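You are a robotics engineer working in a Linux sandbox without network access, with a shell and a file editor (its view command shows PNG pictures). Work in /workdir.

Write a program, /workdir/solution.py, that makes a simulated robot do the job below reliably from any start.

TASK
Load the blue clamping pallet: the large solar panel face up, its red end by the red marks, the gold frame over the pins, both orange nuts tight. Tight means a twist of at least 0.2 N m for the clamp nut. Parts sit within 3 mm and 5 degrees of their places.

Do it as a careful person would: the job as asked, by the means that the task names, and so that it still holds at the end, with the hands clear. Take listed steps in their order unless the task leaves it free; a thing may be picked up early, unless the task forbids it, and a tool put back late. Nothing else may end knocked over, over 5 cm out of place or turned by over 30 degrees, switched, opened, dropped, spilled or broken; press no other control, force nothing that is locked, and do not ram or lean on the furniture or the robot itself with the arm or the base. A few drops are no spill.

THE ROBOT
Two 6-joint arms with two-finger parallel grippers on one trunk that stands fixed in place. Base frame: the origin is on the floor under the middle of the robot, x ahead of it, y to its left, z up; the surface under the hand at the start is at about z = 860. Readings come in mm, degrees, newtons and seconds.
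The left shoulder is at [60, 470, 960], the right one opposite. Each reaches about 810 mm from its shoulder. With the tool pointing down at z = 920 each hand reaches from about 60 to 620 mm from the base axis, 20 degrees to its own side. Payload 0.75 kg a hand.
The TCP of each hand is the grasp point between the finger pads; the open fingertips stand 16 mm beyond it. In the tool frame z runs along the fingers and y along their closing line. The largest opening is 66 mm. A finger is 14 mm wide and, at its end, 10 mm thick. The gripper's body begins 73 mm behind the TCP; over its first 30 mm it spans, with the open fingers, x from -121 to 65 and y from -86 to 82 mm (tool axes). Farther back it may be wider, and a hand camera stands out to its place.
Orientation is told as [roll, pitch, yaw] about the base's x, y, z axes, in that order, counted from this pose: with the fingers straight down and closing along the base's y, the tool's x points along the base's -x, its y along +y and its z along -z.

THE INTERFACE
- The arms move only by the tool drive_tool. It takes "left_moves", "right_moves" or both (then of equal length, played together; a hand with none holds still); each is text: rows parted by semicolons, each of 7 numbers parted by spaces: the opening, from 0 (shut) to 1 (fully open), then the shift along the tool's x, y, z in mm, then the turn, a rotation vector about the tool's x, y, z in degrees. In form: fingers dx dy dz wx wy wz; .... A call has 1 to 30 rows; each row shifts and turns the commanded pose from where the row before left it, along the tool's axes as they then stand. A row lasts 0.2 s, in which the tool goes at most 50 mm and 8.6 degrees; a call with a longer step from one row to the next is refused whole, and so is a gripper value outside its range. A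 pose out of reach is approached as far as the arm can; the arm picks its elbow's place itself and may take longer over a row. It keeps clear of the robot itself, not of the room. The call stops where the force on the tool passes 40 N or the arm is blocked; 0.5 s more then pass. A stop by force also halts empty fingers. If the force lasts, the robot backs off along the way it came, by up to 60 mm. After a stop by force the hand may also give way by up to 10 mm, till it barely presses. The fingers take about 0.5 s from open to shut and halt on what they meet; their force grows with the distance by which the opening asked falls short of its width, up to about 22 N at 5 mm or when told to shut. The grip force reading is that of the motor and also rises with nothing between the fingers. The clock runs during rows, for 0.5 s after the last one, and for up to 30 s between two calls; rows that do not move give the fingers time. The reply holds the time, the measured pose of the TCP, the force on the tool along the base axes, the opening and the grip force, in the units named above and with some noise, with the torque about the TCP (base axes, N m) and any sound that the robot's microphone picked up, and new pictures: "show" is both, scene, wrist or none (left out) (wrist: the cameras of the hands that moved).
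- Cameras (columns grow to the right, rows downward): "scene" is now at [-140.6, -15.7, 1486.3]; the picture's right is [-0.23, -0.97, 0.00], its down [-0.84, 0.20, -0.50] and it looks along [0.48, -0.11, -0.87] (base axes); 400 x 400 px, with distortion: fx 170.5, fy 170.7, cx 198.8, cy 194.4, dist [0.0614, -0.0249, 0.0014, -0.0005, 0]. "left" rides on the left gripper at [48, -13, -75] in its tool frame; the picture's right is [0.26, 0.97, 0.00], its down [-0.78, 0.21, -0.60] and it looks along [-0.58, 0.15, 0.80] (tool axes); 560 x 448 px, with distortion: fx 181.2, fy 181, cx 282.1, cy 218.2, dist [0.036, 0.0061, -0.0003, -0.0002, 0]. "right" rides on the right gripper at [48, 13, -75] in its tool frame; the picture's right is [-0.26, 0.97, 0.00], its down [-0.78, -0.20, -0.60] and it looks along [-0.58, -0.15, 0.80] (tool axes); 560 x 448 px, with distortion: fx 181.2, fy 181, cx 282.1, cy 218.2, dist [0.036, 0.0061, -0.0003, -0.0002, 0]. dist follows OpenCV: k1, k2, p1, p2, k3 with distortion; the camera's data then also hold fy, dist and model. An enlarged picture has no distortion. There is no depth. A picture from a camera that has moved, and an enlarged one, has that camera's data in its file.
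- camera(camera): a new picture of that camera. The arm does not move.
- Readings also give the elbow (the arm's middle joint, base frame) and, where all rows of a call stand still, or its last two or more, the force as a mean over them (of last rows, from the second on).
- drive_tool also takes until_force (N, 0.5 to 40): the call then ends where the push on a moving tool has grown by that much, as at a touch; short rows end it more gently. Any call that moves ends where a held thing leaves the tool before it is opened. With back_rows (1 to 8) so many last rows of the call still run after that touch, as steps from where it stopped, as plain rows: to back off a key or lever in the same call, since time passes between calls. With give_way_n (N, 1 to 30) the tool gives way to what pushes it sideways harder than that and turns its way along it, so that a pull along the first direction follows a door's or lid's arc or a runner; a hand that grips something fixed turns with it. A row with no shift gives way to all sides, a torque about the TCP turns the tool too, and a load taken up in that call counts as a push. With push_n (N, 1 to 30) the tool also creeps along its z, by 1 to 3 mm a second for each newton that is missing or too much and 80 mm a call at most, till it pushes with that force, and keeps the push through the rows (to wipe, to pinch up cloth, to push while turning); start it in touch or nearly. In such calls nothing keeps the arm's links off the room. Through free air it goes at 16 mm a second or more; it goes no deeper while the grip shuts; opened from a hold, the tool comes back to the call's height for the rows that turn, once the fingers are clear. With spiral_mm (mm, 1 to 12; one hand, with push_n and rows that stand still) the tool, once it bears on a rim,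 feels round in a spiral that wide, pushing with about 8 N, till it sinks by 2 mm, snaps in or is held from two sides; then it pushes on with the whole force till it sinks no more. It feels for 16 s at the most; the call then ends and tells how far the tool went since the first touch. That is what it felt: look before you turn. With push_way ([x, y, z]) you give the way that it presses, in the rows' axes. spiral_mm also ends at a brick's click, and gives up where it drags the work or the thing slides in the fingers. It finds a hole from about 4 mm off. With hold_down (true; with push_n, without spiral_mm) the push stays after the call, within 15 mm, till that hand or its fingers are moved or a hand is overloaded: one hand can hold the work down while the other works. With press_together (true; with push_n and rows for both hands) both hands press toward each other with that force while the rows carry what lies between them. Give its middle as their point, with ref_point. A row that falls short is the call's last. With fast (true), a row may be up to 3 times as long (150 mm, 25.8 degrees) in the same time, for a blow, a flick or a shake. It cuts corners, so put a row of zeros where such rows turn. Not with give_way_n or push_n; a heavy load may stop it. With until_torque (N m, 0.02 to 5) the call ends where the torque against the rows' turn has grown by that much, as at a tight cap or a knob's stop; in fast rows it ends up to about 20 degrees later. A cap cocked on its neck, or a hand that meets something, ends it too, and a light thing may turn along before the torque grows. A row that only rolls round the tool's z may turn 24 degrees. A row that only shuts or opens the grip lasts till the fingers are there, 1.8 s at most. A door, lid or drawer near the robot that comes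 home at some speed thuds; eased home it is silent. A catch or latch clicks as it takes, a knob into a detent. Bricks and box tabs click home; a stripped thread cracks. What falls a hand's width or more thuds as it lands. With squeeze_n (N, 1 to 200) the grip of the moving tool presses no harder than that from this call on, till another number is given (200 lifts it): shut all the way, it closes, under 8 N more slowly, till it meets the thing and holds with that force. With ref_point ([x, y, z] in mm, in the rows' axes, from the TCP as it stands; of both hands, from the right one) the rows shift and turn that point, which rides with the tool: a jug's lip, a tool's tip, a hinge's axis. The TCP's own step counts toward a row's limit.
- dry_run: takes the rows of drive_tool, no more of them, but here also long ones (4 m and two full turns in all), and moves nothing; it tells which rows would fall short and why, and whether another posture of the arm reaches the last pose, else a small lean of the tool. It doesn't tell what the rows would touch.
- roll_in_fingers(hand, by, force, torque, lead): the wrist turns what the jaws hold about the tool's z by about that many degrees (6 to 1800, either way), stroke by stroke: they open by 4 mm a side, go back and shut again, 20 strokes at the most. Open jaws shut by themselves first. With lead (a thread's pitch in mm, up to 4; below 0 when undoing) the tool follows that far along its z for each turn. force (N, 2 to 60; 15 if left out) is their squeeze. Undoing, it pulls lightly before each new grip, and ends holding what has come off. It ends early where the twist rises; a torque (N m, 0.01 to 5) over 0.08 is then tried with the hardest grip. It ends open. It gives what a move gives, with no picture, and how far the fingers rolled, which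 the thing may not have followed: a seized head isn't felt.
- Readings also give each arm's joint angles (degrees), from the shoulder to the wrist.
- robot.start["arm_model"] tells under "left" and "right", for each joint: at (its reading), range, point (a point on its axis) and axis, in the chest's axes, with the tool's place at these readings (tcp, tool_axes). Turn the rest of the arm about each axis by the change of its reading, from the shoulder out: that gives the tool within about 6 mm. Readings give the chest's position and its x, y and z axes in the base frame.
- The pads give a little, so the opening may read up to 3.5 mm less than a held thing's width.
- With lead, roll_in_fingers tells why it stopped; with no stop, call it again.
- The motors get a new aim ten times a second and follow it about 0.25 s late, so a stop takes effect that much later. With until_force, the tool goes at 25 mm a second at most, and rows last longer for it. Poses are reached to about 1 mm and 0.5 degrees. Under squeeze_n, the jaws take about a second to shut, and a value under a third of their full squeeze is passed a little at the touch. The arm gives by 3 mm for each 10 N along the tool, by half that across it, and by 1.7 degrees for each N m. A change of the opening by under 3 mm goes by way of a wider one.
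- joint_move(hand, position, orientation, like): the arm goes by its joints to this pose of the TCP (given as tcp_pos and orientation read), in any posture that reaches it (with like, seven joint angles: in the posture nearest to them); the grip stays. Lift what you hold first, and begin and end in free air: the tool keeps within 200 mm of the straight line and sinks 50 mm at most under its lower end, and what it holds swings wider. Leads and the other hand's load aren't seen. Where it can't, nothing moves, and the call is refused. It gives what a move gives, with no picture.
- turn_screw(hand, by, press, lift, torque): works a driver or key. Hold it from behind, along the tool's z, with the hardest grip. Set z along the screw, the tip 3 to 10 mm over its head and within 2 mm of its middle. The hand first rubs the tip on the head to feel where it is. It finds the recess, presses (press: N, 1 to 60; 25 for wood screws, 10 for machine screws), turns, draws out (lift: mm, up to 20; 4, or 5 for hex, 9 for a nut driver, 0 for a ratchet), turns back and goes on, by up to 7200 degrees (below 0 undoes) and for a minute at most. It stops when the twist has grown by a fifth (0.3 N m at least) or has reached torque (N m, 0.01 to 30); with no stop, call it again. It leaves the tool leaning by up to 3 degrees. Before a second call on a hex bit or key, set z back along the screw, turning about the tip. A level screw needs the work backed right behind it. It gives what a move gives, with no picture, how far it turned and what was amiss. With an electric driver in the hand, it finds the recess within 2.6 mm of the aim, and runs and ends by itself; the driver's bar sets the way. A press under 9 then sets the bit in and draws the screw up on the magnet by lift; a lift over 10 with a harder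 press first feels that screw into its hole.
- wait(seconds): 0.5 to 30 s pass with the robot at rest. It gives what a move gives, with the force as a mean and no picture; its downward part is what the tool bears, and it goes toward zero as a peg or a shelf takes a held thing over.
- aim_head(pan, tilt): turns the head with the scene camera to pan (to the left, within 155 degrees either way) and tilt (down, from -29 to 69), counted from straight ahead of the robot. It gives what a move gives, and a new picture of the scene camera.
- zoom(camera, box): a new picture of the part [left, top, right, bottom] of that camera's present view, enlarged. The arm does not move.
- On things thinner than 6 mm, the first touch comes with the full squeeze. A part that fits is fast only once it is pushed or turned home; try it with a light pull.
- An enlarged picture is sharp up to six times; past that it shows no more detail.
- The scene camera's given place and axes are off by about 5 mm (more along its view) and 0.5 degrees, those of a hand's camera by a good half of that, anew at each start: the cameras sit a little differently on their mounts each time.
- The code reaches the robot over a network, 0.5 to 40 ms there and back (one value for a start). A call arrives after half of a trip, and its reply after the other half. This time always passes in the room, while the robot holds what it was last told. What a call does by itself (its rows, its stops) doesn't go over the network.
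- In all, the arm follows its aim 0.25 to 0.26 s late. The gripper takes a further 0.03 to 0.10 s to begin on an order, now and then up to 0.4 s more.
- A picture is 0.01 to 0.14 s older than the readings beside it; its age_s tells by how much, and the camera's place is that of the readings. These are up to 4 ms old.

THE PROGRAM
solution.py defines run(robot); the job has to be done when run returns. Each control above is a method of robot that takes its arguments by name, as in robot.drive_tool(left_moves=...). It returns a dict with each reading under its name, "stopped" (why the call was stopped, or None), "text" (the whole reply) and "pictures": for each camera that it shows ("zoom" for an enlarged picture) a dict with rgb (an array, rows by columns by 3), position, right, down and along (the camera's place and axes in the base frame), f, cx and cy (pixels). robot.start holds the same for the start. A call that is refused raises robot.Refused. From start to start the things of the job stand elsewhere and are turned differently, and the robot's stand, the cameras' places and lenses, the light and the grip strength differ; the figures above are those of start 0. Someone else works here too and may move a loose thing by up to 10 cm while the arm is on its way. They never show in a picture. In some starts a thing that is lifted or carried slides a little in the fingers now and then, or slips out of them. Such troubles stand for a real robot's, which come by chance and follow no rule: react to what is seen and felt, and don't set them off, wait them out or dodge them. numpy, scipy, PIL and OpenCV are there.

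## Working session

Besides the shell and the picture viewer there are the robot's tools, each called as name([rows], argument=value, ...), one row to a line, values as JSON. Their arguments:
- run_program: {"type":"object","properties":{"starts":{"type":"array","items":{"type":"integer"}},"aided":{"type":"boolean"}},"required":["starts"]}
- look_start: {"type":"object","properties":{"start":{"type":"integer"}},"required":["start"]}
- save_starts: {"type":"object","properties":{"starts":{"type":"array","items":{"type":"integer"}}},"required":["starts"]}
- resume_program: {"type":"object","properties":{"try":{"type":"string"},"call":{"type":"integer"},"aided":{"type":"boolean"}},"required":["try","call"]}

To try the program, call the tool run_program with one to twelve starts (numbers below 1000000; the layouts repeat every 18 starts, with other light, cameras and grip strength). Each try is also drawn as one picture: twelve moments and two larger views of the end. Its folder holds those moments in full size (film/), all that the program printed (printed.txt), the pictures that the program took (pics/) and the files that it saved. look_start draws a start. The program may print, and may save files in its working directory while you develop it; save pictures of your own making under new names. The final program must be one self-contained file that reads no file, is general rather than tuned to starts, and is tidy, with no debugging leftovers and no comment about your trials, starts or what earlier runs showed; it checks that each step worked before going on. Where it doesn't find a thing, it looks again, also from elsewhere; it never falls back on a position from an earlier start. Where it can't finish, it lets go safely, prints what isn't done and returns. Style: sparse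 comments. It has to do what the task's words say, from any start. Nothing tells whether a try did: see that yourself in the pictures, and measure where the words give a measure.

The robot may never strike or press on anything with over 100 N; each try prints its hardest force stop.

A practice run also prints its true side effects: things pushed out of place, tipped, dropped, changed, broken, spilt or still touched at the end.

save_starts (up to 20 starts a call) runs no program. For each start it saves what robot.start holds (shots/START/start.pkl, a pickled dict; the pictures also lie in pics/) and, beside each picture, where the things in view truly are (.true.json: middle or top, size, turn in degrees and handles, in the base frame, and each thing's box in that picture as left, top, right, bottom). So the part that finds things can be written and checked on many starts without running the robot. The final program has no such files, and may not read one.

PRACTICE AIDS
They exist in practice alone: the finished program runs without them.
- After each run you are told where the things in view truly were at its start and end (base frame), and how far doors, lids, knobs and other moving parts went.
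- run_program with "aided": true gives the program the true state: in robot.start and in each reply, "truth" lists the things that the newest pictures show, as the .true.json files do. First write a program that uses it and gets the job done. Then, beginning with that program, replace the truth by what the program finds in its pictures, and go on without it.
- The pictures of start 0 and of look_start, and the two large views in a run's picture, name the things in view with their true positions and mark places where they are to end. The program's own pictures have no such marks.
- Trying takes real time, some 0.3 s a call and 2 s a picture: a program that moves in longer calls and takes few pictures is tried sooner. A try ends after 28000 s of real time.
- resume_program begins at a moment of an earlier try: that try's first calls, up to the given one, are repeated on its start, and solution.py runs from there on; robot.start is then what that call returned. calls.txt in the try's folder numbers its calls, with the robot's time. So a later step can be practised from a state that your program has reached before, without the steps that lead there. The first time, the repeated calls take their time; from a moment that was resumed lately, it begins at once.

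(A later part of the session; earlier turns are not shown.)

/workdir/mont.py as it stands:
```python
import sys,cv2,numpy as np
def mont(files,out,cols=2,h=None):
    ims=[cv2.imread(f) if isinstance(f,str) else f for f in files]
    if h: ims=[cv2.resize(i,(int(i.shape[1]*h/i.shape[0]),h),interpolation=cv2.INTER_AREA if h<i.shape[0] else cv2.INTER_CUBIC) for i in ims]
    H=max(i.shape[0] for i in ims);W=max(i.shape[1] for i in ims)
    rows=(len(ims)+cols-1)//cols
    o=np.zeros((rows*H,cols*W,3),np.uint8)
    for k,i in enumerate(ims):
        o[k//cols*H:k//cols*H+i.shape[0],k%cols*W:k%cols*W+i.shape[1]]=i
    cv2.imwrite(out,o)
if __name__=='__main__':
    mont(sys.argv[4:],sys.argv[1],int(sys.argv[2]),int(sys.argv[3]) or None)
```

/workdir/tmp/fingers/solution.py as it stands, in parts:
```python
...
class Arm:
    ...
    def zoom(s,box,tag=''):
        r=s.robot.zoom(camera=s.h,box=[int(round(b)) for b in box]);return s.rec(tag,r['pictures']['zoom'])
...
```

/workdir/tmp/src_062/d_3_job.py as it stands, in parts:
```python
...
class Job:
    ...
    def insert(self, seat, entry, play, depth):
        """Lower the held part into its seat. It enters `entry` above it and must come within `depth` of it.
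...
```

```bash
cd /workdir; for d in runs/062_* runs/063_*; do cmp -s $d/solution.py solution.py && same=same || same=DIFFERENT; echo $d $same surveys $(grep -c aim_head $d/calls.txt) $(ls $d/pics | grep "scene.png" | sort -n | tr '\n' ' '); done; grep -n "truth\|open(\|# dev\|note(" solution.py; grep -n "#" solution.py | cut -c1-120
```

```text
runs/062_start166 same surveys 3 000_scene.png 012_scene.png 108_scene.png 399_scene.png
runs/062_start167 same surveys 1 000_scene.png 008_scene.png
runs/062_start168 same surveys 1 000_scene.png 008_scene.png
runs/062_start169 same surveys 1 000_scene.png 008_scene.png
runs/062_start170 same surveys 2 000_scene.png 021_scene.png 126_scene.png
runs/062_start171 same surveys 1 000_scene.png 008_scene.png
runs/062_start172 same surveys 1 000_scene.png 008_scene.png
runs/062_start173 same surveys 1 000_scene.png 008_scene.png
runs/062_start174 same surveys 1 000_scene.png 008_scene.png
runs/062_start175 same surveys 1 000_scene.png 012_scene.png
runs/062_start176 same surveys 2 000_scene.png 008_scene.png 126_scene.png
runs/062_start177 same surveys 2 000_scene.png 012_scene.png 062_scene.png
runs/063_start178 same surveys 2 000_scene.png 008_scene.png 304_scene.png
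runs/063_start179 same surveys 2 000_scene.png 014_scene.png 154_scene.png
runs/063_start180 same surveys 1 000_scene.png 008_scene.png
runs/063_start181 same surveys 2 000_scene.png 008_scene.png 221_scene.png
runs/063_start182 same surveys 2 000_scene.png 008_scene.png 150_scene.png
runs/063_start183 same surveys 1 000_scene.png 014_scene.png
runs/063_start184 same surveys 1 000_scene.png 021_scene.png
runs/063_start185 same surveys 3 000_scene.png 008_scene.png 050_scene.png 200_scene.png
runs/063_start186 same surveys 2 000_scene.png 008_scene.png 178_scene.png
runs/063_start187 same surveys 1 000_scene.png 008_scene.png
runs/063_start188 same surveys 2 000_scene.png 014_scene.png 392_scene.png
runs/063_start189 same surveys 1 000_scene.png 008_scene.png
30:# ---------------------------------------------------------------- geometry
108:# ---------------------------------------------------------------- shapes of the parts
111:# For each colour, a mix of red, green, blue and redness that rises where that colour begins.
214:# One finger, from its tip: along the tool's x, outward from its inner face, along the tool's z.
225:# ---------------------------------------------------------------- pictures
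414:# ---------------------------------------------------------------- the arms
696:# ---------------------------------------------------------------- the things on the bench
911:# ---------------------------------------------------------------- choosing grips and moves
1146:# ---------------------------------------------------------------- the job
1162:    # -------- seeing
1276:    # -------- handling
1472:    # -------- the nuts
1607:    # -------- the order of the work
```

```bash
cd /workdir && cat > tmp/retry.py <<'E'
import cv2,glob,sys
sys.path.insert(0,'/workdir')
from mont import mont
def pics(s):
    return sorted((int(f.split('/')[-1].split('_')[0]),f) for f in glob.glob('/workdir/runs/06[23]_start%d/pics/*zoom.png'%s))
ims=[]
for a in sys.argv[2:]:
    s,k=map(int,a.split(':')); p=pics(s)
    before=[x for x in p if x[0]<k][-3:]; after=[x for x in p if x[0]>k]
    for n,f in before+[after[1],after[6]]:
        im=cv2.resize(cv2.imread(f),(340,272));cv2.putText(im,'%d:%d'%(s,n),(5,20),0,.7,(0,0,255),2);ims.append(im)
mont(ims,'/workdir/tmp/'+sys.argv[1],5)
E
python3 tmp/retry.py a.png 178:304 179:154 181:221 182:150; python3 tmp/retry.py b.png 185:50 185:200 186:178 188:392
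```

```text
(no output)
```

View /workdir/tmp/a.png

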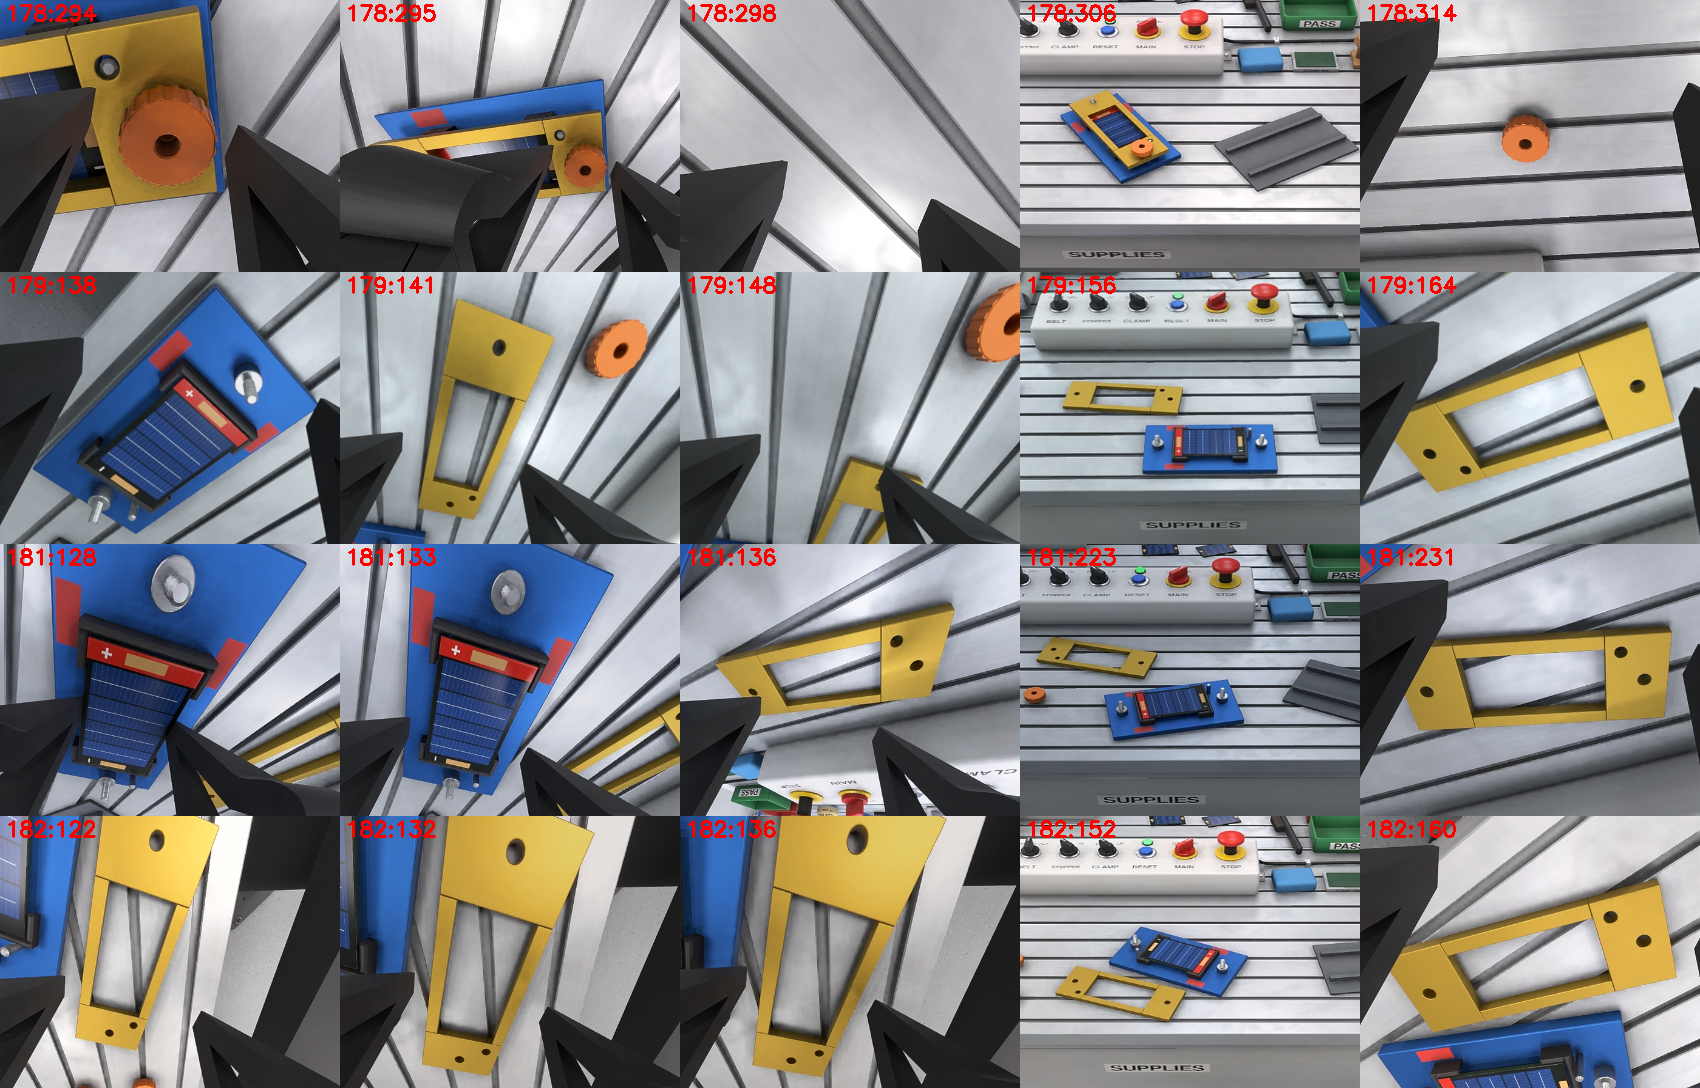

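View /workdir/tmp/b.png

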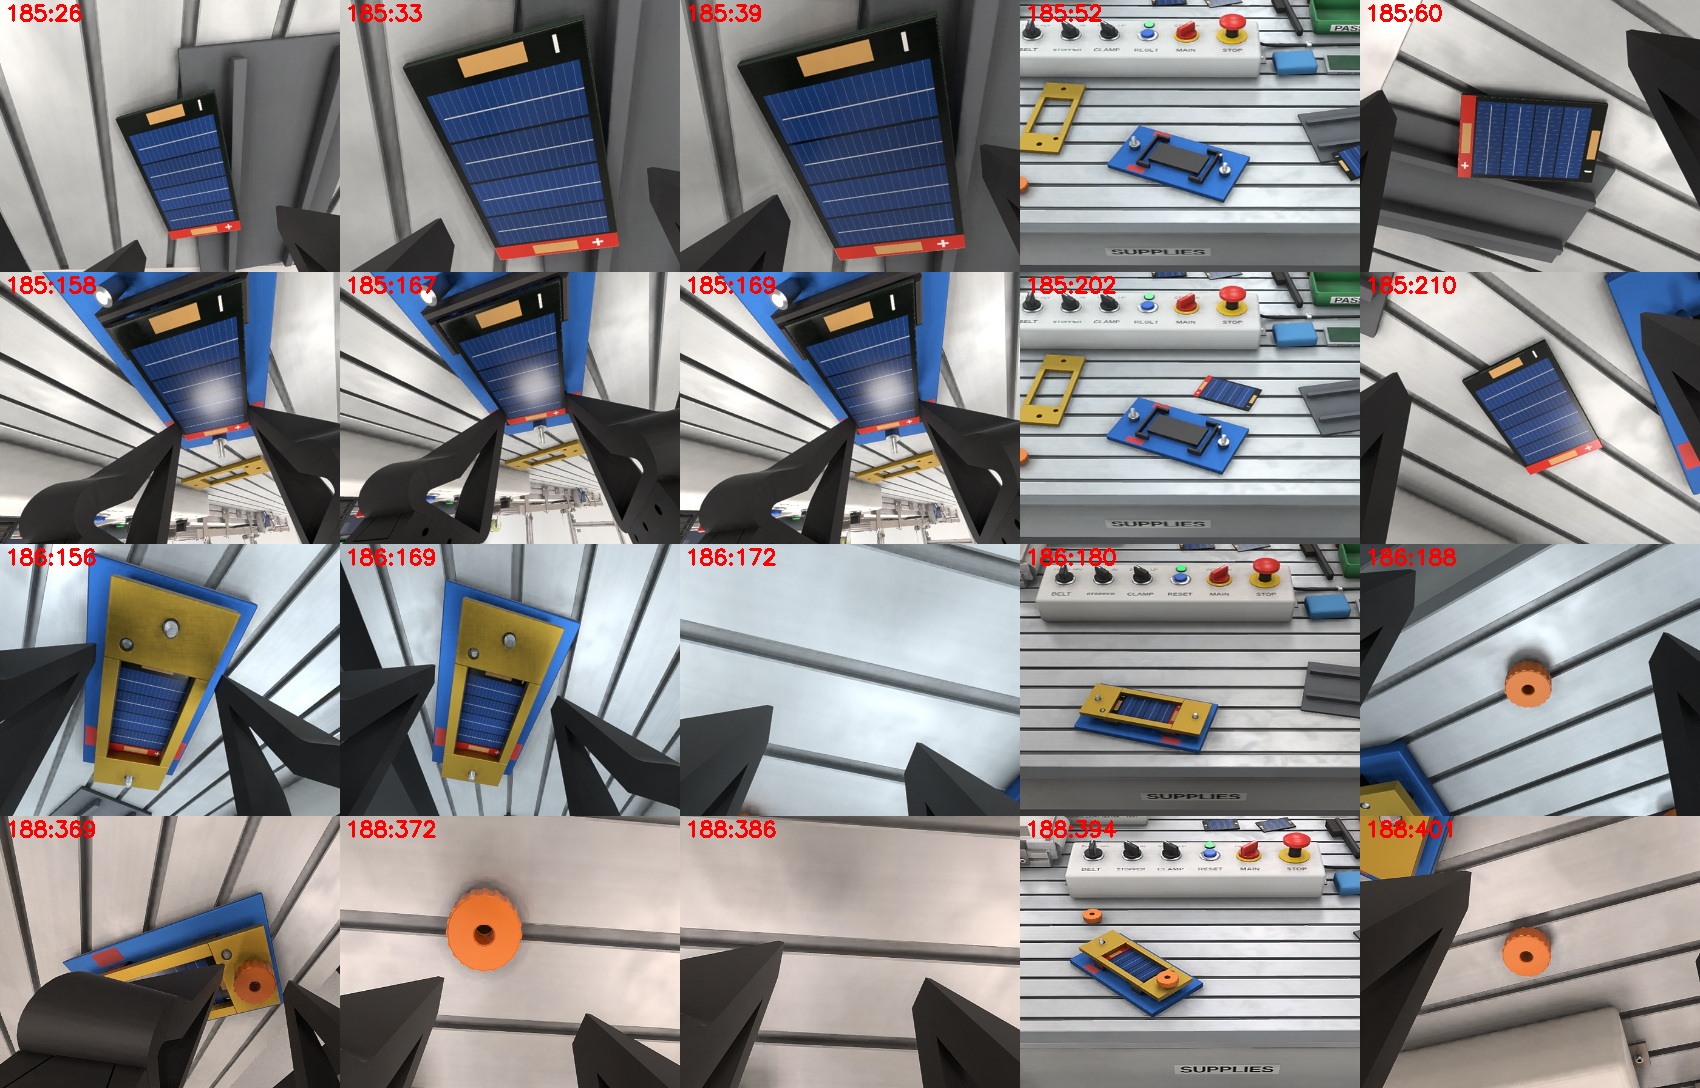

